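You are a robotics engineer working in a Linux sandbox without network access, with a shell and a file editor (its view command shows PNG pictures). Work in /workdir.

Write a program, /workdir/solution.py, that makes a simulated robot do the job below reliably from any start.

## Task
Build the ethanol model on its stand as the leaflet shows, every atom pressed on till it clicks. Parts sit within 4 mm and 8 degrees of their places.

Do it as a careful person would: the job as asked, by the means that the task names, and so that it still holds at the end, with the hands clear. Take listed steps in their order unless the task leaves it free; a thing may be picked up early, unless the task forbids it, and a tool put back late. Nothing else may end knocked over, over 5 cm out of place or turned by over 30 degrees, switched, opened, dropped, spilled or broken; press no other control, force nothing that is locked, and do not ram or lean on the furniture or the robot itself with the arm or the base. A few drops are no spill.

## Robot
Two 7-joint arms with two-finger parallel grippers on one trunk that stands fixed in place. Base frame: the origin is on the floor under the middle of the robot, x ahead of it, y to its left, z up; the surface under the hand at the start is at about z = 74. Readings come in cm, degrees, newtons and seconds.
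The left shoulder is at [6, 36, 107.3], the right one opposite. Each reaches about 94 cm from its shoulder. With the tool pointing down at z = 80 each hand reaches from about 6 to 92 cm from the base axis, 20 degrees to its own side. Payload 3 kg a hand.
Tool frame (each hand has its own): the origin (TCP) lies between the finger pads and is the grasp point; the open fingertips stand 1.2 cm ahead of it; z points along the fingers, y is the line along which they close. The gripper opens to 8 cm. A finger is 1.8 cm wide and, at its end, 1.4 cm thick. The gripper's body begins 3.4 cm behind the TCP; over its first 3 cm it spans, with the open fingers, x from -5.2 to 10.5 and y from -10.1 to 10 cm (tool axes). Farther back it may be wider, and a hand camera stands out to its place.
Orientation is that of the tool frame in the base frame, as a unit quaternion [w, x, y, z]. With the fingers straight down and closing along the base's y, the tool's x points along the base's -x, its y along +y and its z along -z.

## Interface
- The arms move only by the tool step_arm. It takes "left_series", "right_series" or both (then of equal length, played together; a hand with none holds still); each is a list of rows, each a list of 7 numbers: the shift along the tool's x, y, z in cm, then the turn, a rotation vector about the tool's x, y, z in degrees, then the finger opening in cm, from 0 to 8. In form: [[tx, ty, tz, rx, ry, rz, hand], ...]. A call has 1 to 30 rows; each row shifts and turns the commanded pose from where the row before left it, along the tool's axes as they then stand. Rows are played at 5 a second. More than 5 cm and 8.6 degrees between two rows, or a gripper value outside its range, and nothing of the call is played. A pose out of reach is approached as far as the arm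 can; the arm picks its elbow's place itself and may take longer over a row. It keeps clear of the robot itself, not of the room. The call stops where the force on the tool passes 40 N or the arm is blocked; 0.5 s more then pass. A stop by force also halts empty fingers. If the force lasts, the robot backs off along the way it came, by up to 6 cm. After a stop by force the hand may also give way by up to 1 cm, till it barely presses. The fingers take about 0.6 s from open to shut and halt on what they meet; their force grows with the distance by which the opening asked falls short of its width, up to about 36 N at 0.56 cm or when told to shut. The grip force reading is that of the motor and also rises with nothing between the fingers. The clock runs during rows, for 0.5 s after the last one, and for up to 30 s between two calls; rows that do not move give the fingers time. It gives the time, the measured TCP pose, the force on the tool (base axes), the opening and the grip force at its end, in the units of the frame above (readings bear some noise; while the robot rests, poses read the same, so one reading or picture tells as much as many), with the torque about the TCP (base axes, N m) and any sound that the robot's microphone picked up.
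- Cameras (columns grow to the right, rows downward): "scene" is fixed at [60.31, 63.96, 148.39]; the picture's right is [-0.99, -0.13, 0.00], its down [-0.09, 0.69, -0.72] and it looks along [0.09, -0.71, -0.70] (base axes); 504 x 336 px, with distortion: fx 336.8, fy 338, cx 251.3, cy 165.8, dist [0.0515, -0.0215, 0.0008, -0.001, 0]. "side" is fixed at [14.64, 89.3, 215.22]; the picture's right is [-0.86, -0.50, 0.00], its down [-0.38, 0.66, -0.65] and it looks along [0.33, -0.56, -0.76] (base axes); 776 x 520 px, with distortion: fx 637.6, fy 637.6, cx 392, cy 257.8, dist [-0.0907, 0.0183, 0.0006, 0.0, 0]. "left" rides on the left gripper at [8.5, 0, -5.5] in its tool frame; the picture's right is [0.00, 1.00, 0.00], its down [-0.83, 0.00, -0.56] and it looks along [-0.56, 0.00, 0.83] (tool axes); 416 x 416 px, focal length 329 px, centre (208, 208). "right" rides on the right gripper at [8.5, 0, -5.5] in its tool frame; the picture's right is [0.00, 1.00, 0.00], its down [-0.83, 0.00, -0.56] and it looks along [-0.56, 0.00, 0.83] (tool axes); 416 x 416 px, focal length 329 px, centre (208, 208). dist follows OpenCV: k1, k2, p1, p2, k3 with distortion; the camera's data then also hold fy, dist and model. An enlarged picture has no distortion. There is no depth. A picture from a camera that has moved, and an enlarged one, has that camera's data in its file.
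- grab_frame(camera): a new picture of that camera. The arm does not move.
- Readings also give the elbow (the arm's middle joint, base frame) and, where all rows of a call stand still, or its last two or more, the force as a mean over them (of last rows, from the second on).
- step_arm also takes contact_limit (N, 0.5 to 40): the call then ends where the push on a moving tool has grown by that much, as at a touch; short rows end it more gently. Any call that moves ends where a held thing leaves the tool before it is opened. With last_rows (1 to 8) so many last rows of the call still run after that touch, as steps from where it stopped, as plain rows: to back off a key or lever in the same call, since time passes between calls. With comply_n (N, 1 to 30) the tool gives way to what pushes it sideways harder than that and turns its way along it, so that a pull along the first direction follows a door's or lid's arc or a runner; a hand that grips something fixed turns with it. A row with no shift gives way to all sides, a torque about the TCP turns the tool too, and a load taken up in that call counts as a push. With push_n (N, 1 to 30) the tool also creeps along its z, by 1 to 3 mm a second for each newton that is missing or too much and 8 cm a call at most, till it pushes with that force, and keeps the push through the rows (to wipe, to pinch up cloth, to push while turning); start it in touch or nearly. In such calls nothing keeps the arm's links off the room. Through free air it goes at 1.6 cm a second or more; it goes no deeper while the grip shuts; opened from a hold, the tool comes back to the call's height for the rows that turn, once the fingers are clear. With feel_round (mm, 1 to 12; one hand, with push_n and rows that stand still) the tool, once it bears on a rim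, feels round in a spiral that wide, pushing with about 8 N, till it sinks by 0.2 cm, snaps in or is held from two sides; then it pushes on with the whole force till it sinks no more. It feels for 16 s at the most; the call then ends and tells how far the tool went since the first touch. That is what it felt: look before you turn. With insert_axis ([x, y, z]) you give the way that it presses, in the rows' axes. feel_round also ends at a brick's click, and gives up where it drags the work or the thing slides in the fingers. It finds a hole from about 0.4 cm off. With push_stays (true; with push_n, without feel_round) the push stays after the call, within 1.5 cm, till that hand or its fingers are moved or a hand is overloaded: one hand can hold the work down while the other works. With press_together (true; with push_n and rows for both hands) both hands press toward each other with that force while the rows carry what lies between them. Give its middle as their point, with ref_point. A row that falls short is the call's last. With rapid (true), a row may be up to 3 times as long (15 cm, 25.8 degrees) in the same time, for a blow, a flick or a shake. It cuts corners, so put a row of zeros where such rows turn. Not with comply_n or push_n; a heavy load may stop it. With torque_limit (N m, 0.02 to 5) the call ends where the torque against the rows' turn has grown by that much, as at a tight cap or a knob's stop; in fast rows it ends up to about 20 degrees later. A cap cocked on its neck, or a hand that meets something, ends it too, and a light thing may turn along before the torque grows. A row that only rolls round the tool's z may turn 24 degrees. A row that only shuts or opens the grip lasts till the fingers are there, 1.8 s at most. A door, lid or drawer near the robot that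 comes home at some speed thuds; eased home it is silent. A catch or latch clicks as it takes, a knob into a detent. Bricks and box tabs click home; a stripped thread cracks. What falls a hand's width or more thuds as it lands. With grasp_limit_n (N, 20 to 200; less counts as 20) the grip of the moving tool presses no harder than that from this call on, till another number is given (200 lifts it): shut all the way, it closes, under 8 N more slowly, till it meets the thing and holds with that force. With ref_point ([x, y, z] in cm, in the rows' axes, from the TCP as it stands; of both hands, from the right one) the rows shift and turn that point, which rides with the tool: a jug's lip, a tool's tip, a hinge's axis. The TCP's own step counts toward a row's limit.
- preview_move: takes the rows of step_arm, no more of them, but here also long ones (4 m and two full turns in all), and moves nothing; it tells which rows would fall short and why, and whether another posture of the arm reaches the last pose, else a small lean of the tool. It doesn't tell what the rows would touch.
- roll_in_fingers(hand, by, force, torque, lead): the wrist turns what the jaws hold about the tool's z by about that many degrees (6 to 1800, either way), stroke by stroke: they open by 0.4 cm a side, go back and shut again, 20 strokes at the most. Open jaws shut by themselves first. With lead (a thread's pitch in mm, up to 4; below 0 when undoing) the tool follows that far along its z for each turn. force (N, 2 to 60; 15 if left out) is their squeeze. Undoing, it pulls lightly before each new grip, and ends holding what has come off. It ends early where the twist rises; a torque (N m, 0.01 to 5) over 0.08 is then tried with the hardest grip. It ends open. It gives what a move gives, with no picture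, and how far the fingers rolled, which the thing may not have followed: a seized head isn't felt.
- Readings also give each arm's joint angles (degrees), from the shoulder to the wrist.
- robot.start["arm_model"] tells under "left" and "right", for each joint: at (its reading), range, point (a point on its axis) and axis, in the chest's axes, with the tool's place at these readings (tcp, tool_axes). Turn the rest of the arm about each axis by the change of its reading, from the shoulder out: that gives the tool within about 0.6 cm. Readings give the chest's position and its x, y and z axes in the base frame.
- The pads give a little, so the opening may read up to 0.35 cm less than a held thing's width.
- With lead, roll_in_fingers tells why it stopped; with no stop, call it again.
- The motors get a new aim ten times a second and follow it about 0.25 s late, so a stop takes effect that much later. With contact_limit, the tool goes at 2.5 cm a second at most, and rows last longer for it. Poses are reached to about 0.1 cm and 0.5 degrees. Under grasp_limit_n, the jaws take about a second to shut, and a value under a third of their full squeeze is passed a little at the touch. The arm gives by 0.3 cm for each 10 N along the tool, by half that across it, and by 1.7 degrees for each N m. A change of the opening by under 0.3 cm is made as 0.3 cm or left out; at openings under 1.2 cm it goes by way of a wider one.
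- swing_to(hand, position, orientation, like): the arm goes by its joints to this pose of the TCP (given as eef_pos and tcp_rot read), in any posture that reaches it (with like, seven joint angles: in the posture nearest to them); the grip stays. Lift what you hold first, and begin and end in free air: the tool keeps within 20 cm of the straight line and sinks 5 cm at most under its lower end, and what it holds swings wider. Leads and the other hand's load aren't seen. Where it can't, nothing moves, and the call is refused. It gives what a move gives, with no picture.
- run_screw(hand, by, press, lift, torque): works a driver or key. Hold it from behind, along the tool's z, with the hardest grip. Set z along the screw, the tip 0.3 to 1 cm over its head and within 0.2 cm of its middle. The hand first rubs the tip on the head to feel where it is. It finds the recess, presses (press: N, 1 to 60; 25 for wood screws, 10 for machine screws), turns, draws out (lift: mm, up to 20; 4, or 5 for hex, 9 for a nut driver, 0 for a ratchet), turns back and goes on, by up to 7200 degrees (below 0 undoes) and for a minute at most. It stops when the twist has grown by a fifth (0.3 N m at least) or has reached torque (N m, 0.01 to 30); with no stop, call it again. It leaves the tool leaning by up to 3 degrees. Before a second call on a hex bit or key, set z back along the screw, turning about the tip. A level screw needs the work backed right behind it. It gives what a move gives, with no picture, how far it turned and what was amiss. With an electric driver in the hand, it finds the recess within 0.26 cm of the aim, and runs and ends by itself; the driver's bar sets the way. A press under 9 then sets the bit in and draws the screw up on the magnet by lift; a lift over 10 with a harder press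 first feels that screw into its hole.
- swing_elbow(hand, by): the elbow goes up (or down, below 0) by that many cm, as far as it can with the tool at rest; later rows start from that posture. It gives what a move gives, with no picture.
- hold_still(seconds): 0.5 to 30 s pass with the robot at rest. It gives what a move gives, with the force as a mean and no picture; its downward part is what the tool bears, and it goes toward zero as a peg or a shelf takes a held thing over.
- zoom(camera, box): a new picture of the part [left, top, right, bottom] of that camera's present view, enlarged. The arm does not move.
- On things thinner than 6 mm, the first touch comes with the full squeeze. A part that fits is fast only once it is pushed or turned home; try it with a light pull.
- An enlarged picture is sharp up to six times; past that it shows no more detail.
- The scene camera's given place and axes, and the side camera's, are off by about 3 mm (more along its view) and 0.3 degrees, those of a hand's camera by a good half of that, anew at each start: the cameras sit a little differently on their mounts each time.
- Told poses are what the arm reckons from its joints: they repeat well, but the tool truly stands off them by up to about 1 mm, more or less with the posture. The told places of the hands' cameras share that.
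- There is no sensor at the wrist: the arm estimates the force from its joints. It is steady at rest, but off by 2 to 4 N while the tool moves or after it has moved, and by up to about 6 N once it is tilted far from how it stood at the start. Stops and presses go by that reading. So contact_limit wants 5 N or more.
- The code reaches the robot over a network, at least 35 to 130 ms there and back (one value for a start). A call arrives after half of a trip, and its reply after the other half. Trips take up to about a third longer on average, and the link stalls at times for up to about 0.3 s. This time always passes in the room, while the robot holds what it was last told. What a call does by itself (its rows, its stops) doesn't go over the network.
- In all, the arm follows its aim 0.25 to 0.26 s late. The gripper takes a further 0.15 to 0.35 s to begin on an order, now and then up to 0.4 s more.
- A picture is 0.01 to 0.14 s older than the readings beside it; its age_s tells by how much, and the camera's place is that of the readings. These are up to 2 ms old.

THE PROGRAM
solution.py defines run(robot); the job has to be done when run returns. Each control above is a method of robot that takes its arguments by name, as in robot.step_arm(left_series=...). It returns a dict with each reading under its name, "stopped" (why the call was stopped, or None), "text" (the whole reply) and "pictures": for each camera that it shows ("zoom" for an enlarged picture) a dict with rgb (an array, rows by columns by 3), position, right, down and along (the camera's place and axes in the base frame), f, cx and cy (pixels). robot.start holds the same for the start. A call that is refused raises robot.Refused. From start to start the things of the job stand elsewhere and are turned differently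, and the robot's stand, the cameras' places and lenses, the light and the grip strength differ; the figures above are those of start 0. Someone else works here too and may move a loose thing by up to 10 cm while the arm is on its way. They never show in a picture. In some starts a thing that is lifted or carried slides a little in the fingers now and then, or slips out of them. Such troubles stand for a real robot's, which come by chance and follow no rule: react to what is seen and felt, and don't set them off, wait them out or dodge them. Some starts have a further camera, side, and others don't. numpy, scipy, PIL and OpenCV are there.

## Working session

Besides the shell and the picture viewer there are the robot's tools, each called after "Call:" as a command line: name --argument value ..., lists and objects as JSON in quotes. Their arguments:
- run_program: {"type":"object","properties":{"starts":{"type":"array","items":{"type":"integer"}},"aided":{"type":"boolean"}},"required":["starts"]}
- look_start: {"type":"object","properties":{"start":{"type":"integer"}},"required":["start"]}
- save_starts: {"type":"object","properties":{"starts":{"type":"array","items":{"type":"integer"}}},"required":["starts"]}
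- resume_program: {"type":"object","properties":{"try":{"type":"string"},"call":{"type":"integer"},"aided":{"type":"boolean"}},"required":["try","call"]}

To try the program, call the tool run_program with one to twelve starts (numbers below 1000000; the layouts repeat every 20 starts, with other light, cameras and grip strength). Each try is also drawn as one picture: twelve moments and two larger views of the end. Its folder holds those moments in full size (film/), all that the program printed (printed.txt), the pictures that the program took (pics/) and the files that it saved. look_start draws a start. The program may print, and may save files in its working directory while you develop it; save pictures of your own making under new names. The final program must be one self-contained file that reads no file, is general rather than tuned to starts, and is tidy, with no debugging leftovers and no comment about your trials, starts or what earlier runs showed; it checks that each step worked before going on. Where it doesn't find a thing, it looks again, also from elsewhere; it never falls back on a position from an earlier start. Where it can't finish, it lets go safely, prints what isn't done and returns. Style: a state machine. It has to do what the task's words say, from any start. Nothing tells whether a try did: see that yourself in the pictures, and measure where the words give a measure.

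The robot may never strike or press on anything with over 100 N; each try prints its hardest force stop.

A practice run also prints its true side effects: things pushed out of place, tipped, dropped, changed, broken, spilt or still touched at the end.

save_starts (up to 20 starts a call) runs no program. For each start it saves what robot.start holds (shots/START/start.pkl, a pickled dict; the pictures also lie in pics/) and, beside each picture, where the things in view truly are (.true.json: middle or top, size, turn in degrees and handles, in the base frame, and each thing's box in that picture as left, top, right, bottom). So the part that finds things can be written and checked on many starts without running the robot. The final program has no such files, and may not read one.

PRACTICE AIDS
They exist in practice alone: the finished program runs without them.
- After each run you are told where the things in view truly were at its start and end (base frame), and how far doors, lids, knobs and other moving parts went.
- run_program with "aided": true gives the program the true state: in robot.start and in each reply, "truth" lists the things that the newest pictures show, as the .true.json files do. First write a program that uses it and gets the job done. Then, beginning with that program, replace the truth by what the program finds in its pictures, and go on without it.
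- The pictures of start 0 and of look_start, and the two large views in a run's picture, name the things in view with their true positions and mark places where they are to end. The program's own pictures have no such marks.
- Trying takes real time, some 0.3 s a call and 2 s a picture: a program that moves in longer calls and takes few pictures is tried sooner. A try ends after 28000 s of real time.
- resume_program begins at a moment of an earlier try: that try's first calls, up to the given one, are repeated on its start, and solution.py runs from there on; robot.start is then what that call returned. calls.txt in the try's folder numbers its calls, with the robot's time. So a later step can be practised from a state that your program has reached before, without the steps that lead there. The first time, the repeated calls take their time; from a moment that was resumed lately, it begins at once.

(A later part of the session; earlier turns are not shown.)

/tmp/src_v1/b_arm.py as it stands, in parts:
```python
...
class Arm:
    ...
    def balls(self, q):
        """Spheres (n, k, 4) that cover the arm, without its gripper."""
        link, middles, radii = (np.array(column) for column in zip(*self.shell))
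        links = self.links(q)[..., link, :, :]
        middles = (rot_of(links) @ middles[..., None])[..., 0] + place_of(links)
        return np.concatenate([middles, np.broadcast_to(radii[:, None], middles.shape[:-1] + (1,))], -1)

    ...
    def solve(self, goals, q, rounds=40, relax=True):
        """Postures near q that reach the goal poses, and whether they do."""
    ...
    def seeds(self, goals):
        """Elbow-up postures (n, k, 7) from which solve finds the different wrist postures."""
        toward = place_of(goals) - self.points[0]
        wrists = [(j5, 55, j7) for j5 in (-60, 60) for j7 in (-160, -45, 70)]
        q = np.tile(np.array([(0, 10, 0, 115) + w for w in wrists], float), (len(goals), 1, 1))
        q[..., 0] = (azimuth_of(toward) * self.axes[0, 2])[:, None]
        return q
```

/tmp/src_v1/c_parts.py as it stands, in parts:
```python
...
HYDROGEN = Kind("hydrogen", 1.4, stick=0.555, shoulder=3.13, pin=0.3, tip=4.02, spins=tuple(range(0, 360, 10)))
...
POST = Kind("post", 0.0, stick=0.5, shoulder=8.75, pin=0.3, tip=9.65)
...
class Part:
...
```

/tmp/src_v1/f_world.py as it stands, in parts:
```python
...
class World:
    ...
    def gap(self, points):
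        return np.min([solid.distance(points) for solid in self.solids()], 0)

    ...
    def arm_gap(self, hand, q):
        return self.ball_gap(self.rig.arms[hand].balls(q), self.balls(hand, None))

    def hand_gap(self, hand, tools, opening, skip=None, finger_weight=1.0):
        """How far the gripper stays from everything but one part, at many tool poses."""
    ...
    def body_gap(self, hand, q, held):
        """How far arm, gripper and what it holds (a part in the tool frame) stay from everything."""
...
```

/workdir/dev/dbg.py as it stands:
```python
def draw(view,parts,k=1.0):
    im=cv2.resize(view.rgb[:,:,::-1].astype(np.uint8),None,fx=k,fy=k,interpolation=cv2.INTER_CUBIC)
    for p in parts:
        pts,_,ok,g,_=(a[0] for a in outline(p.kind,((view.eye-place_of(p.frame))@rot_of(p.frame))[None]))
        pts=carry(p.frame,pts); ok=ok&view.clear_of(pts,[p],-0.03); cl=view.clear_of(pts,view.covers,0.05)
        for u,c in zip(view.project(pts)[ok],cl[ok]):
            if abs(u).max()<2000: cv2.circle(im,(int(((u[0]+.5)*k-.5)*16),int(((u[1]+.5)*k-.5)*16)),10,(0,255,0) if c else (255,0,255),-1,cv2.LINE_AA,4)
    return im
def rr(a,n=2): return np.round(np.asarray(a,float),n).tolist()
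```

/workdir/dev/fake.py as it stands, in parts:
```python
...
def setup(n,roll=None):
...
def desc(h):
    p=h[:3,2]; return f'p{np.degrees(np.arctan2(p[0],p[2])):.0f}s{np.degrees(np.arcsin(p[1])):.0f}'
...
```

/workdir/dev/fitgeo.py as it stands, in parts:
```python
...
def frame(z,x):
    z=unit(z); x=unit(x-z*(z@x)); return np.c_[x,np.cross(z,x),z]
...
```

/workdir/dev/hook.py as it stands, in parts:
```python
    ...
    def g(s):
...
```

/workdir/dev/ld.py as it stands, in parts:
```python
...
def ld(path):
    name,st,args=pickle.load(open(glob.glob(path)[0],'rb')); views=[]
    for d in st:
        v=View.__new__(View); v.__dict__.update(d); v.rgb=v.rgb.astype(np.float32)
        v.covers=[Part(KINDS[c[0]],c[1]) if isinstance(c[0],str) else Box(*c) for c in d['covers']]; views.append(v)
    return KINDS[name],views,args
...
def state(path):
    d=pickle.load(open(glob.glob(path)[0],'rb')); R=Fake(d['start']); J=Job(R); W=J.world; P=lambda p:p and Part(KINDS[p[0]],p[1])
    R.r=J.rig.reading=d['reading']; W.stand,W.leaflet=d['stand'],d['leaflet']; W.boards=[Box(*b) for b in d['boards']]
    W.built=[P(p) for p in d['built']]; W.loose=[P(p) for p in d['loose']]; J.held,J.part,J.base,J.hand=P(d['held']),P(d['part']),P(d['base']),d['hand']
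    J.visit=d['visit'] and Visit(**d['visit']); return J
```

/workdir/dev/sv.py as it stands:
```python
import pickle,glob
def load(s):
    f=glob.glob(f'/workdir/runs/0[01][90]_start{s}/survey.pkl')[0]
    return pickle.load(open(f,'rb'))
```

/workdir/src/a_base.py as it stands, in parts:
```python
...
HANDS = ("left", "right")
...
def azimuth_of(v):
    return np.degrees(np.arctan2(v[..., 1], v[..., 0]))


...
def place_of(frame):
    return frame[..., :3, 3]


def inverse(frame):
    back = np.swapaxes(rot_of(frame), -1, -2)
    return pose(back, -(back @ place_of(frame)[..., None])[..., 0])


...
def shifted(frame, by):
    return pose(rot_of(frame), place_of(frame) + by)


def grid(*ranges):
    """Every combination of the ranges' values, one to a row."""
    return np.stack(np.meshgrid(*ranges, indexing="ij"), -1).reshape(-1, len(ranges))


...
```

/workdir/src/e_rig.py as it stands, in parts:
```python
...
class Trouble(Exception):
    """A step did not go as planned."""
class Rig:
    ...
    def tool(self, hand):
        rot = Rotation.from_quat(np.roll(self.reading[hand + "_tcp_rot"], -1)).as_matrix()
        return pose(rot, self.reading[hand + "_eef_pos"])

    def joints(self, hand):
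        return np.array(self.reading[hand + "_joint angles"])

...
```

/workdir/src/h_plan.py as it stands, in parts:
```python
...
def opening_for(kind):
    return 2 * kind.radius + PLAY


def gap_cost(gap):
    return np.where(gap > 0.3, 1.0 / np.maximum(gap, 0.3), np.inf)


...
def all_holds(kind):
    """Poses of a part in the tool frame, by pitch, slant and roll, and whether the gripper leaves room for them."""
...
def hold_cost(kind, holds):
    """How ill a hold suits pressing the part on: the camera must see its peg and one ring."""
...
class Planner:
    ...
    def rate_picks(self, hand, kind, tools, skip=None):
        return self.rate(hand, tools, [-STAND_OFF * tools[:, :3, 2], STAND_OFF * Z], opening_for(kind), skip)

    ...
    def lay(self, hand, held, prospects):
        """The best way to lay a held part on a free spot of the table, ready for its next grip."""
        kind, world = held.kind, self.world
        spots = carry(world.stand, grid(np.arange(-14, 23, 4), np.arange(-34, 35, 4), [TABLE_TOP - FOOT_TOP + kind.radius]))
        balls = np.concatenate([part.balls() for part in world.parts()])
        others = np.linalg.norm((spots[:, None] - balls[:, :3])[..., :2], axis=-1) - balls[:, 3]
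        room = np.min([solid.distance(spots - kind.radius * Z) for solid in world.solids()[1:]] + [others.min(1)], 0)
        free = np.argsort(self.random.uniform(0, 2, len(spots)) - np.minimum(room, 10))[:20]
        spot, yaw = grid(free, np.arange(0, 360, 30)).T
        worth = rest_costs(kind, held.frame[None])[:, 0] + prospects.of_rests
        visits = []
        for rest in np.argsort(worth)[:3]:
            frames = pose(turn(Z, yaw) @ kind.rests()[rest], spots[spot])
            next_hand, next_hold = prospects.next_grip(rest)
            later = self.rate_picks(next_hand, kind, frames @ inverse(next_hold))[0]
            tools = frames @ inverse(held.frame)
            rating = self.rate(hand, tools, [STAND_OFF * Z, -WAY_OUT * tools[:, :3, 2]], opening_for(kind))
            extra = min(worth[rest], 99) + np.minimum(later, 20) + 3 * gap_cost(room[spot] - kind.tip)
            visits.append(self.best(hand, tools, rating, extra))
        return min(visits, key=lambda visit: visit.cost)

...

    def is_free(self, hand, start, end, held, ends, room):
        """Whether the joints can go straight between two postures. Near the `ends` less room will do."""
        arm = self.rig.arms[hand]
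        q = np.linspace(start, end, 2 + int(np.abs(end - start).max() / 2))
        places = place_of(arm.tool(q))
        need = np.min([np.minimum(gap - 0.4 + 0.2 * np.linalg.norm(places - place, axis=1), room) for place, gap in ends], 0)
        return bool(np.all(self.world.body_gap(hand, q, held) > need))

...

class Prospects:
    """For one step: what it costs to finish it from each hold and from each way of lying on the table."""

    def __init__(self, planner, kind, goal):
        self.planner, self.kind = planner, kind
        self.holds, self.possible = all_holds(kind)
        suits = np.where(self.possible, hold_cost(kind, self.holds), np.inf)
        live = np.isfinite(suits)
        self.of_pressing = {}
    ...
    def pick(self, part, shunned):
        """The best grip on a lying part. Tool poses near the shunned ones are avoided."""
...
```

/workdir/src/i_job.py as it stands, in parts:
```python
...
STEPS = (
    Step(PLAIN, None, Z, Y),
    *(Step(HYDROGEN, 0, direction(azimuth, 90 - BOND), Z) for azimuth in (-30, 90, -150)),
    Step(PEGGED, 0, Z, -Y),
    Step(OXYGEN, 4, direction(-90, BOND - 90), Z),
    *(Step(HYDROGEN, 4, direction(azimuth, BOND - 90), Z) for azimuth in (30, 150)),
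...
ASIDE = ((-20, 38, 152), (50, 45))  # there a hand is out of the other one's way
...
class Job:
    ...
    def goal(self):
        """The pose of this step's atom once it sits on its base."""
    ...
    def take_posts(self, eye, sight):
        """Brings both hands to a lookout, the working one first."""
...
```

```bash
cd /workdir && cat dev/fake.py dev/hook.py dev/lg.sh dev/ld.py; cat /tmp/a.py; cat /tmp/fake_a.txt /tmp/fake_b.txt | cut -c1-200 | tail -60
```

```text
# offline planning test with true places; no pictures
import sys,pickle,time,glob; sys.path.insert(0,'dev')
for f in sorted(glob.glob('src/*.py'))+['dev/dbg.py']: exec(compile(open(f).read(),f,'exec'))
from sv import load
class Fake:
    class Refused(Exception): pass
    def __init__(s,n):
        s.start=pickle.load(open(f'shots/{n}/start.pkl','rb')); s.r=dict(s.start); s.r['text']=''; s.swings=0
    def swing_to(s,hand,position,orientation,like):
        s.swings+=1
        s.r=dict(s.r); s.r[hand+'_eef_pos']=position; s.r[hand+'_tcp_rot']=orientation; s.r[hand+'_joint angles']=like; s.r['stopped']=None; return s.r
    def step_arm(s,**k):
        for h in HANDS:
            if h+'_series' in k: s.r[h+'_width']=k[h+'_series'][-1][6]
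        return s.r
def ov(p):
    v=View(p[0])
    for lo,hi in gripper_boxes(8)[:4]: v.blank(Box(p[1],lo-.2,hi+.2).corners())
    return v
def setup(n,roll=None):
    pics,S,truth=load(n); views=[ov(p) for p in pics[2:]]
    R=Fake(n); J=Job(R); W=J.world; J.take_posts(*LOOKOUTS[0])
    W.stand=find_stand(views); W.leaflet=find_leaflet(views,W.stand); W.boards=find_boards(views,W.stand)
    rng=np.random.default_rng(n)
    for t in truth:
        d=direction(t['yaw']+90); c=np.array(t['centre'])
        if t['name']=='hydrogen atom': W.loose.append(Part(HYDROGEN,pose(axes_from(d,Z),c-1.3*d)))
        if t['name']=='oxygen atom': W.loose.append(Part(OXYGEN,pose(axes_from(d,np.cross(Z,d)),c-1.7*d)))
        if t['name']=='plain carbon atom': W.loose.append(Part(PLAIN,pose(axes_from(-Z,direction(t['yaw']+180)),c)))
        if t['name']=='pegged carbon atom':
            v=[k for k in find_spots(views,W.stand) if k[0] is PEGGED]; p=min((k[1] for k in v),key=lambda p:np.linalg.norm(p-c))
            p=p+(p-views[1].eye)/(views[1].eye[2]-p[2])*(77-c[2]-.5)
            d=direction(azimuth_of(c-p),t['tilt']-90)
            W.loose.append(Part(PEGGED,pose(axes_from(d,Z)@turn(Z,rng.uniform(0,360) if roll is None else roll),c-1.85*d)))
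    J.take_posts(*LOOKOUTS[0])
    return J
def desc(h):
    p=h[:3,2]; return f'p{np.degrees(np.arctan2(p[0],p[2])):.0f}s{np.degrees(np.arcsin(p[1])):.0f}'
def play(n):
    J=setup(n); W=J.world; out=[]; t0=time.time(); J.inspect=lambda p:None
    try:
      while len(W.built)<9:
        J.choose(); h=J.hand; k=J.part.kind; c=J.visit.cost; J.rig.grip(h,opening_for(k)); J.travel(h,J.visit.posture)
        J.held=Part(k,inverse(J.visit.tool)@J.part.frame); W.loose.remove(J.part); J.rig.grip(h,2*k.radius)
        A=J.rig.arms[h]; J.rig.swing(h,A.solve(shifted(J.visit.tool,5.5*Z)[None],J.visit.posture[None],10,False)[0][0])
        J.sight_held=lambda:True
        nxt=J.bring()
        out.append(f'{k.name[:2]}:{h[0].upper()}{c:.1f}{desc(J.held.frame)}')
        if nxt==J.lay_down:
            J.visit=v=J.planner.lay(h,J.held,J.prospects); out[-1]+=f'>lay{v.cost:.1f}'
            if not np.isfinite(v.cost): raise Trouble('nolay')
            J.travel(h,v.posture); W.loose.append(Part(k,v.tool@J.held.frame))
        else: W.built.append(Part(k,J.goal()))
        J.held=None; J.rig.grip(h,opening_for(k)); T=J.visit.tool
        J.rig.swing(h,A.solve(shifted(T,-3.8*T[:3,2])[None],J.visit.posture[None],10,False)[0][0]); J.take_posts(*LOOKOUTS[0])
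        if len(out)>16: raise Trouble('loop')
    except Trouble as e: out.append(f'TROUBLE {e}')
    print(n,' '.join(out),J.rig.robot.swings,f'{time.time()-t0:.0f}s',flush=True)
if __name__=='__main__':
    for n in map(int,sys.argv[1:]): play(n)

# ======== development logging
import pickle,time,traceback
LOG=open('log.txt','w'); CNT=[0]; JOB=[None]
def L(*a): print(*a,file=LOG,flush=True)
def extra(r): return [l[:160] for l in r['text'].split('\n') if not l.startswith(('left','right','chest','clock'))]
def dH(h):
    p=h[:3,2]; return f'pos{rr(h[:3,3])} pitch{np.degrees(np.arctan2(p[0],p[2])):.1f} slant{np.degrees(np.arcsin(p[1])):.1f} roll{azimuth_of((axes_from(p,X).T@h[:3,0])):.1f}'
_call=Rig.call
def call(s,control,**a):
    h=a.get('hand') or ('left' if 'left_series' in a else 'right'); t0=s.tool(h); r=_call(s,control,**a)
    o={k:v for k,v in a.items() if k in('push_n','feel_round','contact_limit')}
    d='' if control!='swing_to' else f' dq{np.abs(s.joints(h)-a["like"]).max():.0f}'
    if 'push_n' in a: d='turn'+str(rr(turn_vector(rot_of(s.tool(h))@rot_of(t0).T),1))
    L(f'      {control[:5]} {h[0]} t{r["clock"]:.0f}',rr(r[h+'_eef_pos']),'F',rr(s.force(h),0),'w',r[h+'_width'],o or '',d,r['stopped'] or '',[e for e in extra(r) if e.strip()] or '')
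    return r
Rig.call=call
def snap(tag,kind,views,fit,args):
    CNT[0]+=1
    offs=fit.offsets if fit is not None else [np.zeros(3)]*len(views)
    fr=fit.frame if fit is not None else args[0]
    cv2.imwrite(f'f{CNT[0]:03d}_{tag}.jpg',np.hstack([cv2.resize(draw(v,[Part(kind,shifted(fr,o))]),(416,416)) for v,o in zip(views,offs)]))
    st=[{**v.__dict__,'rgb':v.rgb.astype(np.uint8),'covers':[(c.kind.name,c.frame) if isinstance(c,Part) else (c.frame,c.low,c.high) for c in v.covers]} for v in views]
    pickle.dump((kind.name,st,args),open(f'f{CNT[0]:03d}_{tag}.pkl','wb'))
    return CNT[0]
def sh(f): return '' if f is None else f'{f.matched.astype(int).tolist()}/{f.seen.astype(int).tolist()}'
_again=find_again
def find_again(part,views,*a,**k):
    f=_again(part,views,*a,**k); n=snap('again',part.kind,views,f,(part.frame,a,k))
    L(f'    again#{n}',part.kind.name[:3],None if f is None else (rr(place_of(f.frame)),'d',rr(place_of(f.frame)-place_of(part.frame)),'turn',rr(turn_vector(rot_of(part.frame).T@rot_of(f.frame)),1)),sh(f)); return f
_atom=find_atom
def find_atom(kind,place,views):
    p=_atom(kind,place,views); f=p and LAST[0][3]; n=snap('atom',p.kind if p else kind,views,f,(pose(place=place),))
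    L(f'    atom#{n}',kind.name[:3],rr(place,1),p and (p.kind.name[:3],rr(place_of(p.frame),1),rr(azimuth_of(p.frame[:3,2]),0),rr(np.degrees(np.arcsin(p.frame[2,2])),0)),sh(f)); return p
_holes=find_holes
def find_holes(part,views):
    fr,d=_holes(part,views); f=LAST[0][3]; n=snap('holes',part.kind,views,f,(part.frame,))
    L(f'    holes#{n}',part.kind.name[:3],'x',rr(fr[:3,0]),'z',rr(fr[:3,2]),'doubt',len(d),sh(f)); return fr,d
_fit=fit_part; LAST=[None]
def fit_part(kind,frame,views,*a,**k):
    f=_fit(kind,frame,views,*a,**k); LAST[0]=(kind,frame,views,f); return f
_mb=Job.measure_base
def measure_base(s):
    try: _mb(s)
    finally:
        kind,fr,views,f=LAST[0]; n=snap('base',kind,views,f,(fr,))
        L(f'    base#{n}',rr(place_of(f.frame)),'d',rr(place_of(f.frame)-place_of(fr)),'turn',rr(turn_vector(rot_of(f.frame)@rot_of(fr).T),1),sh(f))
Job.measure_base=measure_base
_mh=Job.sight_held
def sight_held(s): r=_mh(s); L('    held',dH(s.held.frame)); return r
Job.sight_held=sight_held
def dump(s):
    CNT[0]+=1; W=s.world; P=lambda p:p and (p.kind.name,p.frame)
    pickle.dump(dict(stand=W.stand,leaflet=W.leaflet,boards=[(b.frame,b.low,b.high) for b in W.boards],built=[P(p) for p in W.built],loose=[P(p) for p in W.loose],held=P(s.held),part=P(s.part),base=P(s.base),hand=s.hand,
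      reading={k:v for k,v in s.rig.reading.items() if k!='pictures'},start={k:v for k,v in s.rig.robot.start.items() if k!='pictures'},visit=s.visit and s.visit.__dict__),open(f'f{CNT[0]:03d}_state.pkl','wb')); L('   state#',CNT[0])
def wrap(name):
    f=getattr(Job,name)
    def g(s):
        L(f'{name} step{len(s.world.built)+1} t{s.rig.reading["clock"]:.0f} real{time.time()-T0:.0f}')
        try: r=f(s)
        except Trouble as e: L('  TROUBLE',e); dump(s); raise
        if name=='choose': L('    plan',s.hand,rr(s.visit.cost,1),dH(inverse(s.visit.tool)@s.part.frame),rr(s.visit.posture,0))
        if name in('bring','lay_down'): L('    visit',rr(s.visit.cost,1),rr(s.visit.posture,0))
        if name=='begin': L('    cam',{h:rr(v) for h,v in s.rig.camera_error.items()},rr(place_of(s.world.stand)),rr(azimuth_of(s.world.stand[:3,0])))
        if name=='align': L('    seat',rr(place_of(s.seat())),'in',rr(s.goal()[:3,2]))
        if name=='release' and STOP and len(s.world.built)>=STOP: return None
        return r
    setattr(Job,name,g)
for n_ in 'begin survey choose fetch bring lay_down align press release finish recover give_up'.split(): wrap(n_)
T0=time.time()
def run(robot):
    try: Job(robot).run()
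    except Exception: L(traceback.format_exc()); print(traceback.format_exc()[-600:])
    print('real',round(time.time()-T0))

#!/bin/bash
# lg.sh RUN [from-step to-step]: condensed log
f=$(ls -d /workdir/runs/$1*|head -1)/log.txt
awk -v a=${2:-1} -v b=${3:-99} '/^[a-z_]+ step[0-9]+/{s=substr($2,5)+0} s>=a&&s<=b' $f | grep -vE "^      (swing|step_).*(dq[0-9]  $|w [0-9.]+    $|contact_limit': 8\}   $)" | tr -d "'\"" | sed 's/, /,/g; s/  */ /g' | cut -c1-${W:-190}
import sys,glob,pickle
exec(''.join(open(f).read() for f in sorted(glob.glob('/workdir/src/[a-z]_*.py'))))
exec(open('/workdir/dev/dbg.py').read())
KINDS={k.name:k for k in (HYDROGEN,OXYGEN,PEGGED,PLAIN,POST,FOOT,LABEL)}
def ld(path):
    name,st,args=pickle.load(open(glob.glob(path)[0],'rb')); views=[]
    for d in st:
        v=View.__new__(View); v.__dict__.update(d); v.rgb=v.rgb.astype(np.float32)
        v.covers=[Part(KINDS[c[0]],c[1]) if isinstance(c[0],str) else Box(*c) for c in d['covers']]; views.append(v)
    return KINDS[name],views,args
def mont(ims,out,n=4,size=416):
    ims=[cv2.resize(i,(size,size)) for i in ims]
    while len(ims)%n: ims.append(0*ims[0])
    cv2.imwrite(out,np.vstack([np.hstack(ims[i:i+n]) for i in range(0,len(ims),n)]))
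def bright(v): return (255*(v.rgb[:,:,::-1]/255)**0.55).astype(np.uint8)
class Fake:
    class Refused(Exception): pass
    def __init__(s,start): s.start=start; s.r=dict(start); s.swings=0
    def swing_to(s,hand,position,orientation,like):
        s.swings+=1; s.r=dict(s.r); s.r[hand+'_eef_pos']=position; s.r[hand+'_tcp_rot']=orientation; s.r[hand+'_joint angles']=like; s.r['stopped']=None; return s.r
    def step_arm(s,**k):
        for h in HANDS:
            if h+'_series' in k: s.r[h+'_width']=k[h+'_series'][-1][6]
        return s.r
def state(path):
    d=pickle.load(open(glob.glob(path)[0],'rb')); R=Fake(d['start']); J=Job(R); W=J.world; P=lambda p:p and Part(KINDS[p[0]],p[1])
    R.r=J.rig.reading=d['reading']; W.stand,W.leaflet=d['stand'],d['leaflet']; W.boards=[Box(*b) for b in d['boards']]
    W.built=[P(p) for p in d['built']]; W.loose=[P(p) for p in d['loose']]; J.held,J.part,J.base,J.hand=P(d['held']),P(d['part']),P(d['base']),d['hand']
    J.visit=d['visit'] and Visit(**d['visit']); return J
import sys; n=int(sys.argv[1]); sys.argv=['x']; __name__='m'
exec(open('dev/fake.py').read())
_r=Planner.route
def route(s,h,goal,held):
    try: return _r(s,h,goal,held)
    except Trouble:
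        W=s.world; A=s.rig.arms[h]; q0=s.rig.joints(h); print(rr(q0,0),rr(goal,0),held is not None,rr(place_of(W.stand),0))
        q=np.linspace(q0,goal,15); T=A.tool(q)
        print(rr(W.arm_gap(h,q),0)); print(rr(W.hand_gap(h,T,4),0)); print(rr(W.body_gap(h,q,held),0)); print(rr(place_of(T)[::2],0))
        for qq in (q0,goal):
          for d in ((0,0,5),(0,0,10),(0,0,20),(-3,0,10),(-6,0,20),(5,0,20)):
            x,ok=A.solve(shifted(A.tool(qq),np.array(d))[None],qq[None],10,False); print(d,ok,rr(x[0],0),rr(W.arm_gap(h,x),1),rr(W.hand_gap(h,A.tool(x),4),1))
        raise
Planner.route=route
play(n)
0 pl:R1.3p20s0 hy:R4.1p70s10 hy:R5.7p60s20 hy:R7.9p40s30 pe:R2.4p30s10 ox:R14.8p70s-40>lay13.0 ox:R6.5p20s10 TROUBLE no grip on the hydrogen was found 93 61s
18 pl:R1.9p20s0 hy:R2.1p90s0 hy:R2.1p80s0 hy:R2.3p90s0 pe:R4.0p30s-20 ox:R13.2p70s-40>lay9.6 ox:R4.1p30s10 hy:R2.1p80s0 hy:R2.1p80s0 hy:R2.7p70s0 146 72s
17 pl:R1.5p20s0 hy:R2.2p80s-10 hy:R2.9p90s20 hy:R2.3p90s-0 pe:R3.8p30s10 ox:R12.0p-90s40>lay7.9 ox:R4.8p30s20 hy:R2.8p80s-0 hy:R2.4p80s-0 hy:R4.1p60s10 147 68s
19 pl:R1.9p10s0 hy:R1.9p90s-0 hy:R2.2p80s-0 hy:R2.3p90s-0 pe:R4.5p40s-30 ox:R12.1p-100s40>lay8.8 ox:R5.3p30s20 hy:R2.5p70s-0 hy:R2.3p80s-0 hy:R3.9p60s10 144 89s
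1 pl:R2.9p20s-10 hy:R1.8p90s-0 hy:R1.8p90s-0 hy:R2.5p90s10 pe:R6.5p30s-30 ox:R10.9p-100s40>lay6.4 TROUBLE no free way was found for the right arm 64 56s
3 pl:R3.5p30s0 hy:R1.9p90s0 hy:R1.8p90s0 hy:R2.3p90s-10 pe:R7.8p40s30 ox:R11.4p-110s40>lay7.2 TROUBLE no free way was found for the right arm 63 61s
12 pl:R2.1p10s-10 hy:R1.8p90s0 hy:R1.8p90s0 hy:R2.5p90s0 pe:R6.0p50s20 ox:R10.8p-100s40>lay6.9 ox:R3.5p30s20 hy:R2.0p80s0 hy:R4.2p60s30 hy:R5.3p50s30 122 104s
14 pl:R3.8p30s-10 hy:R1.8p90s0 hy:R1.8p90s0 hy:R3.1p90s-10 pe:R7.4p20s20 ox:R12.9p-110s40>lay6.6 TROUBLE no free way was found for the right arm 75 58s
2 pl:R3.3p30s-10 hy:R1.8p90s-0 hy:R1.8p90s-0 hy:R2.3p90s-0 pe:R2.8p40s-0 ox:R11.8p-110s40>lay7.8 ox:R3.8p40s20 hy:R1.9p80s-0 hy:R2.3p80s-0 hy:R2.3p80s-0 136 78s
6 pl:R3.0p30s-10 hy:R1.8p90s0 hy:R1.8p90s0 hy:R2.5p90s-10 pe:R5.3p60s-30 ox:R11.2p-110s40>lay6.7 TROUBLE no free way was found for the right arm 75 53s
7 pl:R2.1p20s-10 hy:R2.4p90s10 hy:R1.9p90s-0 hy:R2.7p90s-10 pe:R8.3p60s30 ox:R10.6p-100s40>lay6.8 ox:R3.7p40s20 hy:R2.2p80s0 hy:R2.2p90s-0 hy:R2.3p80s0 134 90s
8 pl:R3.3p30s-10 hy:R1.9p90s-0 hy:R1.9p90s-0 hy:R3.0p90s10 pe:R3.7p50s-0 ox:R11.8p-110s40>lay6.6 TROUBLE no free way was found for the right arm 75 49s
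9 pl:R2.1p10s-10 hy:R1.8p90s-0 hy:R1.9p90s-0 hy:R2.5p90s-10 pe:R5.8p20s20 ox:R10.6p-100s40>lay6.4 ox:R3.4p30s20 hy:R2.1p80s-0 hy:R2.2p80s-10 hy:R2.4p80s-0 116 82s
10 pl:R2.1p10s-10 hy:R1.9p90s-0 hy:R1.8p90s-0 hy:R2.3p90s-0 pe:R5.6p40s20 ox:R10.7p-100s40>lay7.3 ox:R3.8p40s20 hy:R2.0p80s0 hy:R2.1p80s-10 hy:R2.3p80s0 118 88s
11 pl:R2.1p10s-10 hy:R1.8p90s-0 hy:R2.0p80s-0 hy:R2.3p90s-0 pe:R4.0p30s-30 ox:R11.0p-100s40>lay6.8 TROUBLE no free way was found for the right arm 72 58s
13 pl:R3.0p20s-10 hy:R1.8p90s-0 hy:R1.9p90s-0 hy:R2.7p90s10 pe:R11.8p60s20 ox:R11.0p-100s40>lay6.9 ox:R3.3p30s20 hy:R2.2p80s0 hy:R2.5p80s-10 hy:R2.6p80s10 138 84s
```

```bash
cd /workdir && ls runs/014_start3/*state* && cat > /tmp/r.py <<'E'
exec(open('/workdir/dev/ld.py').read())
import time
for f in sorted(glob.glob('/workdir/runs/014_start3/*state.pkl'))[:3]:
    J=state(f); h=J.hand; A=J.rig.arms[h]; W=J.world; q0=J.rig.joints(h); goal=J.visit.posture
    print(rr(q0,0),rr(goal,0),J.held is not None)
    for lift in (8,14,20,28):
        both=np.array([q0,goal]); q,ok=A.solve(shifted(A.tool(both),lift*Z),both,12,False)
        line=np.linspace(q[0],q[1],12); t=time.time()
        print(lift,ok,rr(q,0),rr(W.arm_gap(h,line),0),rr(W.body_gap(h,line,J.held),0),round(time.time()-t,3))
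    print(rr(place_of(A.tool(line)),0))
    break
E
python3 /tmp/r.py
```

```text
runs/014_start3/f050_state.pkl
runs/014_start3/f051_state.pkl
runs/014_start3/f052_state.pkl
runs/014_start3/f053_state.pkl
runs/014_start3/f054_state.pkl
runs/014_start3/f055_state.pkl
runs/014_start3/f056_state.pkl
runs/014_start3/f057_state.pkl
runs/014_start3/f058_state.pkl
runs/014_start3/f059_state.pkl
runs/014_start3/f060_state.pkl
runs/014_start3/f061_state.pkl
runs/014_start3/f062_state.pkl
[3.0, 10.0, -1.0, 146.0, -5.0, 40.0, 10.0] [72.0, 19.0, -1.0, 140.0, -71.0, 49.0, -35.0] True
8 [ True  True] [[3.0, -2.0, -0.0, 145.0, -4.0, 52.0, 9.0], [71.0, 6.0, -0.0, 143.0, -64.0, 54.0, -46.0]] [8.0, 9.0, 10.0, 9.0, 6.0, 4.0, 4.0, 6.0, 8.0, 8.0, 9.0, 11.0] [8.0, 9.0, 6.0, 3.0, 3.0, 0.0, -1.0, -2.0, 1.0, 5.0, 8.0, 11.0] 0.005
14 [ True  True] [[3.0, -9.0, -0.0, 142.0, -4.0, 62.0, 9.0], [71.0, -2.0, 1.0, 144.0, -59.0, 58.0, -54.0]] [8.0, 9.0, 9.0, 10.0, 11.0, 10.0, 10.0, 9.0, 7.0, 6.0, 7.0, 10.0] [8.0, 9.0, 9.0, 6.0, 6.0, 3.0, 2.0, 1.0, 1.0, 5.0, 7.0, 10.0] 0.005
20 [ True  True] [[3.0, -14.0, -0.0, 138.0, -4.0, 71.0, 8.0], [72.0, -10.0, 1.0, 142.0, -54.0, 63.0, -62.0]] [8.0, 8.0, 8.0, 9.0, 9.0, 9.0, 8.0, 7.0, 4.0, 3.0, 4.0, 7.0] [8.0, 8.0, 8.0, 9.0, 9.0, 7.0, 7.0, 6.0, 4.0, 3.0, 4.0, 3.0] 0.005
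28 [ True  True] [[3.0, -18.0, -0.0, 130.0, -3.0, 84.0, 7.0], [72.0, -17.0, 2.0, 138.0, -49.0, 71.0, -71.0]] [8.0, 8.0, 8.0, 8.0, 8.0, 7.0, 6.0, 6.0, 2.0, -0.0, 0.0, 3.0] [8.0, 8.0, 8.0, 8.0, 8.0, 7.0, 6.0, 6.0, 2.0, -0.0, 0.0, 0.0] 0.005
[[46.0, -35.0, 111.0], [46.0, -32.0, 111.0], [46.0, -29.0, 110.0], [45.0, -25.0, 110.0], [45.0, -22.0, 110.0], [44.0, -18.0, 110.0], [42.0, -15.0, 110.0], [41.0, -11.0, 110.0], [39.0, -8.0, 110.0], [36.0, -4.0, 110.0], [33.0, -1.0, 110.0], [30.0, 2.0, 110.0]]
```

```bash
cd /workdir && python3 - <<'E'
import re
p='src/h_plan.py'; s=open(p).read()
a=s.index('    def is_free(self'); b=s.index('class Prospects')
s=s[:a]+'''    def clearance(self, hand, start, end, held, ends):
        """The least room on the joints' straight way between two postures, where the route's ends do not force less."""
        q = np.linspace(start, end, 2 + int(np.abs(end - start).max() / 2))
        places, gaps = place_of(self.rig.arms[hand].tool(q)), self.world.body_gap(hand, q, held)
        forced = np.min([gap - 0.4 + 0.2 * np.linalg.norm(places - place, axis=1) for place, gap in ends], 0)
        return np.min(gaps, where=gaps <= forced, initial=np.inf)

    def waypoints(self, hand, start, goal, spread):
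        """Postures above the straight way, scattered by `spread` (cm, and degrees of each joint)."""
        arm = self.rig.arms[hand]
        shares, lifts = grid([0, 0.5, 1] if spread else [0, 1], [4, 8, 13, 18, 24], range(3 if spread else 1)).T[:2]
        q = start + np.clip(self.random.normal(shares, spread / 30), 0, 1)[:, None] * (goal - start)
        tools = shifted(arm.tool(q), self.random.normal(np.outer(lifts, (-0.2, 0, 1)), spread))
        return arm.solve(tools, self.random.normal(q, spread), 8, relax=False)[0]

    def route(self, hand, goal, held):
        """Postures that lead the arm to the goal posture clear of everything."""
        nodes, known = np.array([self.rig.joints(hand), goal]), {}
        ends = list(zip(place_of(self.rig.arms[hand].tool(nodes)), self.world.body_gap(hand, nodes, held)))
        for spread, room in ((0, 3.0), (4, 3.0), (8, 3.0), (3, 2.0), (12, 2.0), (6, 1.2), (16, 1.2)):
            q = self.waypoints(hand, *nodes[:2], spread)
            nodes = np.r_[nodes, q[self.world.body_gap(hand, q, held) > room]]
            lengths = 15 + np.linalg.norm((nodes[:, None] - nodes) * (2, 2, 1.5, 1.5, 0.8, 0.8, 0.6), axis=-1)
            for edge, clearance in known.items():
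                lengths[edge] *= clearance > room
            for _ in range(300):
                before = dijkstra(lengths, indices=0, return_predecessors=True)[1]
                if before[1] < 0:
                    break
                path = [1]
                while path[0] != 0:
                    path.insert(0, before[path[0]])
                for a, b in zip(path, path[1:]):
                    if (a, b) not in known:
                        known[a, b] = known[b, a] = self.clearance(hand, nodes[a], nodes[b], held, ends)
                    if known[a, b] <= room:
                        lengths[a, b] = lengths[b, a] = 0
                        break
                else:
                    return list(nodes[path[1:]])
        raise Trouble(f"no free way was found for the {hand} arm")


'''+s[b:]
s=s.replace('''        free = np.argsort(self.random.uniform(0, 2, len(spots)) - np.minimum(room, 10))[:20]
''','''        detour = np.linalg.norm(spots - place_of(self.rig.tool(hand)), axis=1) / 10
        free = np.argsort(self.random.uniform(0, 2, len(spots)) + detour - np.minimum(room, 10))[:24]
''').replace('''+ 3 * gap_cost(room[spot] - kind.tip)
''','''+ 3 * gap_cost(room[spot] - kind.tip) + detour[spot]
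''')
open(p,'w').write(s)
E
cat > /tmp/r.py <<'E'
exec(open('/workdir/dev/ld.py').read())
import time
for f in sorted(glob.glob('/workdir/runs/014_start3/*state.pkl'))[:12:2]:
    J=state(f); h=J.hand; A=J.rig.arms[h]; W=J.world; q0=J.rig.joints(h); goal=J.visit.posture
    t=time.time()
    try: r=J.planner.route(h,goal,J.held); print(len(r),rr(place_of(A.tool(np.array(r))),0),round(time.time()-t,1))
    except Trouble as e: print(e,round(time.time()-t,1))
E
python3 /tmp/r.py
cat > /tmp/b.py <<'E'
import sys; sys.argv=['x']; __name__='m'
exec(open('dev/fake.py').read())
J=setup(0); W=J.world; J.take_posts(*ASIDE)
for i in range(9):
    st=STEPS[i]; J.base=Part(POST,W.stand) if st.parent is None else W.built[st.parent]; g=J.goal()
    if i>=5:
        P=Prospects(J.planner,st.kind,g); print(i,{h:(int(np.isfinite(c).sum()),rr(c.min(),1),desc(P.holds[c.argmin()])) for h,c in P.of_pressing.items()})
        if i==6:
            live=P.possible&np.isfinite(hold_cost(st.kind,P.holds)); T=g@inverse(P.holds[live]); A=J.rig.arms['right']
            hg=W.hand_gap('right',T,opening_for(st.kind),None,3); print('hand ok',(hg>.3).sum(),len(T))
            T=T[hg>.3]; H=P.holds[live][hg>.3]
            S=A.seeds(T); q,ok=A.solve(np.repeat(T,6,0),S.reshape(-1,7)); ok1=ok.reshape(-1,6).any(1); print('ik',ok1.sum())
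            for t,h,qq,o in zip(T,H,q.reshape(-1,6,7),ok.reshape(-1,6)):
                if o.any(): print(desc(h),rr(t[:3,2],2),rr(qq[o][0],0),rr(W.hand_gap('right',np.array([t,shifted(t,-3.2*g[:3,2]),shifted(t,-3.8*t[:3,2])]),3.9,None,3),1),rr(W.arm_gap('right',qq[o][:1]),1))
            print(rr(place_of(W.stand)),rr(place_of(W.leaflet)),rr(A.low),rr(A.high),rr(A.points,1),rr(A.zero_tool,1))
    W.built.append(Part(st.kind,g))
E
python3 /tmp/b.py | cut -c1-420 | tail -40
```

```text
3 [[43.0, -35.0, 96.0], [26.0, 2.0, 100.0], [30.0, 2.0, 82.0]] 0.2
3 [[43.0, -35.0, 96.0], [26.0, 2.0, 100.0], [30.0, 2.0, 82.0]] 0.3
3 [[43.0, -35.0, 96.0], [26.0, 2.0, 100.0], [30.0, 2.0, 82.0]] 0.2
3 [[43.0, -35.0, 96.0], [26.0, 2.0, 100.0], [30.0, 2.0, 82.0]] 0.2
3 [[43.0, -35.0, 96.0], [26.0, 2.0, 100.0], [30.0, 2.0, 82.0]] 0.2
3 [[43.0, -35.0, 96.0], [26.0, 2.0, 100.0], [30.0, 2.0, 82.0]] 0.2
p100s0 [0.51, 0.09, -0.86] [24.0, 38.0, -2.0, 93.0, -16.0, 20.0, 8.0] [1.0, 0.4, 3.7] [8.3]
p100s-10 [0.44, 0.22, -0.87] [21.0, 38.0, 1.0, 93.0, 3.0, 20.0, 0.0] [0.7, 0.4, 2.4] [7.5]
p100s-10 [0.35, 0.36, -0.86] [19.0, 38.0, 4.0, 91.0, 23.0, 25.0, -18.0] [0.6, 0.4, 1.7] [6.5]
p100s-10 [0.26, 0.5, -0.83] [16.0, 39.0, 5.0, 87.0, 37.0, 33.0, -30.0] [0.5, 0.4, 1.2] [5.6]
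p100s-10 [0.49, -0.77, 0.4] [43.0, 89.0, -16.0, 29.0, -92.0, 102.0, 52.0] [0.6, 0.0, 1.1] [2.8]
p100s-10 [0.56, -0.79, 0.25] [45.0, 74.0, -13.0, 50.0, -89.0, 96.0, 61.0] [1.0, 0.4, 1.6] [6.2]
p100s-10 [0.62, -0.78, 0.09] [44.0, 65.0, -10.0, 61.0, -86.0, 88.0, 64.0] [1.0, 0.4, 2.6] [7.9]
p100s-10 [0.67, -0.74, -0.08] [43.0, 58.0, -9.0, 68.0, -83.0, 80.0, 66.0] [1.0, 0.4, 3.9] [8.7]
p100s-10 [0.7, -0.68, -0.23] [41.0, 52.0, -8.0, 74.0, -79.0, 71.0, 67.0] [1.0, 0.4, 4.8] [8.7]
p100s-10 [0.71, -0.59, -0.38] [38.0, 47.0, -7.0, 79.0, -76.0, 61.0, 66.0] [1.0, 0.4, 4.8] [8.7]
p100s-10 [0.7, -0.49, -0.52] [36.0, 44.0, -6.0, 83.0, -71.0, 52.0, 64.0] [1.0, 0.4, 4.8] [8.7]
p100s-10 [0.68, -0.37, -0.64] [33.0, 41.0, -6.0, 86.0, -64.0, 42.0, 59.0] [1.0, 0.4, 4.8] [8.7]
p100s-10 [0.64, -0.23, -0.73] [30.0, 39.0, -6.0, 88.0, -54.0, 33.0, 52.0] [1.0, 0.4, 4.8] [8.7]
p100s-10 [0.59, -0.08, -0.81] [28.0, 38.0, -5.0, 91.0, -40.0, 25.0, 39.0] [1.0, 0.4, 4.2] [8.7]
p100s-10 [0.52, 0.07, -0.85] [25.0, 38.0, -3.0, 93.0, -19.0, 20.0, 21.0] [0.8, 0.4, 3.2] [8.5]
p100s-20 [0.61, -0.79, 0.11] [44.0, 67.0, -11.0, 58.0, -86.0, 90.0, 74.0] [0.7, 0.3, 3.5] [7.7]
p100s-20 [0.65, -0.75, -0.05] [43.0, 60.0, -9.0, 67.0, -82.0, 82.0, 76.0] [1.0, 0.6, 4.7] [8.7]
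p100s-20 [0.69, -0.7, -0.21] [42.0, 53.0, -8.0, 73.0, -79.0, 73.0, 77.0] [1.0, 0.6, 4.8] [8.7]
p100s-20 [0.7, -0.61, -0.36] [39.0, 48.0, -8.0, 78.0, -75.0, 63.0, 76.0] [1.0, 0.6, 4.8] [8.7]
p100s-20 [0.7, -0.51, -0.5] [37.0, 44.0, -7.0, 82.0, -71.0, 53.0, 74.0] [1.0, 0.6, 4.8] [8.7]
p100s-20 [0.68, -0.39, -0.62] [34.0, 42.0, -7.0, 85.0, -64.0, 44.0, 70.0] [1.0, 0.6, 4.8] [8.7]
p100s-20 [0.64, -0.26, -0.72] [31.0, 40.0, -6.0, 88.0, -55.0, 34.0, 63.0] [1.0, 0.6, 4.8] [8.7]
p100s-20 [0.59, -0.11, -0.8] [28.0, 38.0, -6.0, 90.0, -42.0, 26.0, 51.0] [0.4, 0.6, 3.9] [8.7]
p100s-30 [0.64, -0.77, -0.03] [44.0, 61.0, -10.0, 64.0, -82.0, 83.0, 85.0] [1.1, 0.8, 3.4] [8.8]
p100s-30 [0.67, -0.71, -0.19] [43.0, 55.0, -10.0, 71.0, -78.0, 74.0, 86.0] [1.1, 1.4, 4.8] [8.8]
p100s-30 [0.69, -0.64, -0.34] [41.0, 50.0, -9.0, 77.0, -74.0, 64.0, 86.0] [1.1, 1.4, 4.8] [8.8]
p100s-30 [0.69, -0.54, -0.48] [39.0, 45.0, -9.0, 81.0, -69.0, 55.0, 83.0] [1.1, 1.4, 4.8] [8.8]
p100s-30 [0.67, -0.42, -0.61] [36.0, 42.0, -9.0, 84.0, -63.0, 45.0, 79.0] [1.1, 1.4, 4.8] [8.8]
p100s-30 [0.64, -0.29, -0.71] [33.0, 40.0, -8.0, 87.0, -55.0, 36.0, 73.0] [1.1, 1.4, 4.8] [8.8]
p110s30 [0.79, -0.5, -0.36] [38.0, 44.0, -8.0, 85.0, -84.0, 54.0, 31.0] [0.4, 0.5, 4.0] [8.0]
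p110s30 [0.78, -0.39, -0.48] [35.0, 41.0, -8.0, 88.0, -80.0, 44.0, 30.0] [0.4, 0.5, 4.0] [8.0]
p110s30 [0.76, -0.27, -0.59] [33.0, 39.0, -9.0, 90.0, -74.0, 33.0, 26.0] [0.4, 0.3, 4.0] [8.0]
p110s-30 [0.76, -0.65, -0.05] [42.0, 53.0, -8.0, 77.0, -90.0, 74.0, 93.0] [0.4, 0.5, 3.6] [8.0]
p110s-30 [0.78, -0.59, -0.2] [40.0, 48.0, -8.0, 81.0, -88.0, 65.0, 95.0] [0.4, 0.5, 4.0] [8.0]
p110s-30 [0.79, -0.5, -0.35] [39.0, 44.0, -8.0, 85.0, -84.0, 54.0, 95.0] [0.4, 0.5, 4.0] [8.0]
p110s-30 [0.78, -0.4, -0.48] [37.0, 41.0, -10.0, 88.0, -79.0, 43.0, 93.0] [0.4, 0.5, 4.0] [8.0]
p110s-30 [0.76, -0.28, -0.59] [36.0, 40.0, -13.0, 90.0, -71.0, 32.0, 89.0] [0.4, 0.5, 4.0] [8.0]
[74.04, -8.15, 75.25] [96.81, -9.65, 74.0] [-164.0, -99.0, -164.0, 6.0, -164.0, -33.0, -209.0] [164.0, 99.0, 164.0, 174.0, 164.0, 135.0, 119.0] [[6.0, -36.0, 107.3], [6.0, -36.0, 107.3], [10.5, -35.3, 138.6], [18.4, -33.3, 137.4], [55.8, -23.9, 129.9], [55.8, -23.9, 129.9], [64.3, -21.7, 119.2]] [[-1.0, 0.0, 0.0, 64.3], [0.0, 1.0, -0.0, -21.7], [-0.0, 0.0, -1.0, 109.2], [0.0, 0.0, 0.0, 1.0]]
7 {'left': (0, inf, 'p-170s40'), 'right': (2268, 0.5, 'p50s0')}
8 {'left': (0, inf, 'p-170s40'), 'right': (2592, 0.4, 'p10s0')}
```

```bash
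cd /workdir && cat > /tmp/b.py <<'E'
import sys; sys.argv=['x']; __name__='m'
exec(open('dev/fake.py').read())
J=setup(0); W=J.world; J.take_posts(*ASIDE)
for i in range(7):
    st=STEPS[i]; J.base=Part(POST,W.stand) if st.parent is None else W.built[st.parent]; g=J.goal()
    if i in (1,6):
        P=Prospects(J.planner,st.kind,g); print(i,{h:(int(np.isfinite(c).sum()),rr(c.min(),1),desc(P.holds[c.argmin()])) for h,c in P.of_pressing.items()},rr(P.of_rests.min(),1))
        for part in W.loose:
            if part.kind is HYDROGEN:
                v=P.pick(part,[]); print(rr(place_of(part.frame),1),rr(azimuth_of(part.frame[:3,2]),0),v.hand,rr(v.cost,1),v.hand and (desc(inverse(v.tool)@part.frame),rr(v.posture,0)))
                if i==6:
                  for h in HANDS:
                    T=part.frame@inverse(P.holds); live=P.possible&(T[:,2,2]<-.5); T=T[live]; H=P.holds[live]
                    hg=W.hand_gap(h,T,3.9,part,3); c=J.planner.rate_picks(h,HYDROGEN,T,part)[0]
                    print('    ',h,len(T),(hg>.3).sum(),np.isfinite(c).sum(),sorted({desc(x) for x in H[np.isfinite(c)]})[:12])
    W.built.append(Part(st.kind,g))
E
python3 /tmp/b.py | cut -c1-220 | tail -40
```

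```text
1 {'left': (0, inf, 'p-170s40'), 'right': (1008, 1.1, 'p80s0')} 1.8
[71.2, 30.6, 76.4] -25.0 left inf ('p-110s0', [0.0, 0.0, 0.0, 0.0, 0.0, 0.0, 0.0])
[68.6, 25.0, 76.4] -25.0 left inf ('p-110s0', [0.0, 0.0, 0.0, 0.0, 0.0, 0.0, 0.0])
[65.9, 19.4, 76.4] -25.0 right 4.2 ('p70s10', [49.0, 63.0, -3.0, 60.0, -20.0, 49.0, -106.0])
[79.5, 26.7, 76.4] -25.0 left inf ('p-110s0', [0.0, 0.0, 0.0, 0.0, 0.0, 0.0, 0.0])
[76.9, 21.1, 76.4] -25.0 left inf ('p-110s0', [0.0, 0.0, 0.0, 0.0, 0.0, 0.0, 0.0])
[74.3, 15.5, 76.4] -25.0 right 12.8 ('p60s30', [44.0, 63.0, -7.0, 66.0, -24.0, 29.0, -124.0])
6 {'left': (0, inf, 'p-170s40'), 'right': (756, 0.9, 'p80s0')} 1.6
[71.2, 30.6, 76.4] -25.0 left inf ('p-110s0', [0.0, 0.0, 0.0, 0.0, 0.0, 0.0, 0.0])
     left 1351 5 0 []
     right 1351 5 0 []
[68.6, 25.0, 76.4] -25.0 left inf ('p-110s0', [0.0, 0.0, 0.0, 0.0, 0.0, 0.0, 0.0])
     left 1351 72 0 []
     right 1351 72 0 []
[65.9, 19.4, 76.4] -25.0 right 4.2 ('p80s30', [45.0, 64.0, -1.0, 56.0, -7.0, 52.0, -137.0])
     left 1351 86 0 []
     right 1351 86 30 ['p-60s-10', 'p-60s-20', 'p-60s-30', 'p-60s0', 'p-70s-10', 'p-70s-20', 'p-70s-30', 'p-70s0', 'p-80s-10', 'p-80s-20', 'p-80s-30', 'p40s0']
[79.5, 26.7, 76.4] -25.0 left inf ('p-110s0', [0.0, 0.0, 0.0, 0.0, 0.0, 0.0, 0.0])
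     left 1351 65 0 []
     right 1351 65 0 []
[76.9, 21.1, 76.4] -25.0 left inf ('p-110s0', [0.0, 0.0, 0.0, 0.0, 0.0, 0.0, 0.0])
     left 1351 68 0 []
     right 1351 68 0 []
[74.3, 15.5, 76.4] -25.0 right 12.7 ('p60s30', [44.0, 63.0, -7.0, 66.0, -24.0, 29.0, -124.0])
     left 1351 70 0 []
     right 1351 70 2 ['p60s20', 'p60s30']
```

View /workdir/start0/pics/000_scene.png

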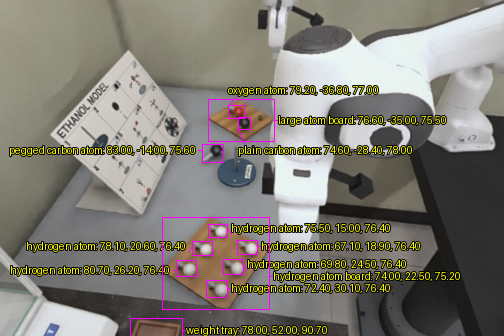

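```bash
cd /workdir && cat > /tmp/b.py <<'E'
import sys; sys.argv=['x']; __name__='m'
exec(open('dev/fake.py').read())
J=setup(0); W=J.world; J.take_posts(*ASIDE)
print({h:(rr(J.rig.joints(h),0),rr(place_of(J.rig.tool(h)),0)) for h in HANDS})
holds,poss=all_holds(HYDROGEN)
part=[p for p in W.loose if p.kind is HYDROGEN][2]
T=part.frame@inverse(holds); live=poss&(T[:,2,2]<-.5); T=T[live]; H=holds[live]
h='left'; A=J.rig.arms[h]
hg=W.hand_gap(h,T,3.9,part,3); T=T[hg>.3]; H=H[hg>.3]
q,ok=A.solve(np.repeat(T,6,0),A.seeds(T).reshape(-1,7)); print(ok.sum(),rr(W.arm_gap(h,q[ok])[:20],1)); print(rr(q[ok][:3],0))
print(rr(A.balls(q[ok][0]),0)); print(rr(W.gap(A.balls(q[ok][0])[:,:3]),1))
print(rr(W.balls(h,None)[:22],0))
E
python3 /tmp/b.py | cut -c1-720 | tail -40
```

```text
{'left': ([14.0, 0.0, 0.0, 69.0, -34.0, 94.0, -44.0], [62.0, 34.0, 146.0]), 'right': ([16.0, 8.0, -3.0, 58.0, -37.0, 103.0, -36.0], [62.0, -36.0, 147.0])}
393 [-7.5, -7.5, -7.5, -7.5, -7.5, -7.5, -7.5, -7.5, -7.5, -7.5, -7.5, -7.5, -7.5, -7.5, -7.5, -7.5, -7.5, -7.5, -7.5, -7.5]
[[20.0, 47.0, -2.0, 94.0, -13.0, 57.0, -28.0], [19.0, 47.0, -1.0, 94.0, -13.0, 57.0, -28.0], [19.0, 47.0, -0.0, 94.0, -14.0, 57.0, -27.0]]
[[28.0, 28.0, 129.0, 8.0], [36.0, 25.0, 137.0, 8.0], [31.0, 22.0, 123.0, 7.0], [35.0, 31.0, 123.0, 7.0], [75.0, 13.0, 83.0, 7.0], [81.0, 11.0, 76.0, 7.0], [62.0, 17.0, 99.0, 6.0], [66.0, 24.0, 100.0, 6.0], [70.0, 22.0, 95.0, 6.0], [75.0, 21.0, 89.0, 6.0], [67.0, 18.0, 80.0, 6.0], [66.0, 19.0, 76.0, 6.0], [65.0, 21.0, 72.0, 6.0]]
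[40.5, 45.7, 36.9, 31.5, 7.7, 1.6, 23.6, 18.6, 18.1, 14.3, 5.5, 1.3, -2.0]
[[10.0, -35.0, 139.0, 10.0], [9.0, -35.0, 127.0, 10.0], [19.0, -38.0, 138.0, 10.0], [17.0, -28.0, 137.0, 10.0], [30.0, -30.0, 152.0, 10.0], [22.0, -32.0, 148.0, 10.0], [49.0, -26.0, 161.0, 10.0], [49.0, -19.0, 157.0, 8.0], [43.0, -21.0, 154.0, 8.0], [37.0, -22.0, 151.0, 8.0], [58.0, -27.0, 159.0, 8.0], [57.0, -25.0, 163.0, 8.0], [56.0, -23.0, 166.0, 8.0], [63.0, -36.0, 156.0, 10.0], [57.0, -28.0, 149.0, 10.0], [55.0, -37.0, 153.0, 8.0], [64.0, -39.0, 150.0, 6.0], [60.0, -33.0, 145.0, 6.0], [6.0, -36.0, 107.0, 12.0], [6.0, -36.0, 95.0, 12.0], [6.0, -36.0, 83.0, 12.0], [75.0, -28.0, 78.0, 2.0]]
```

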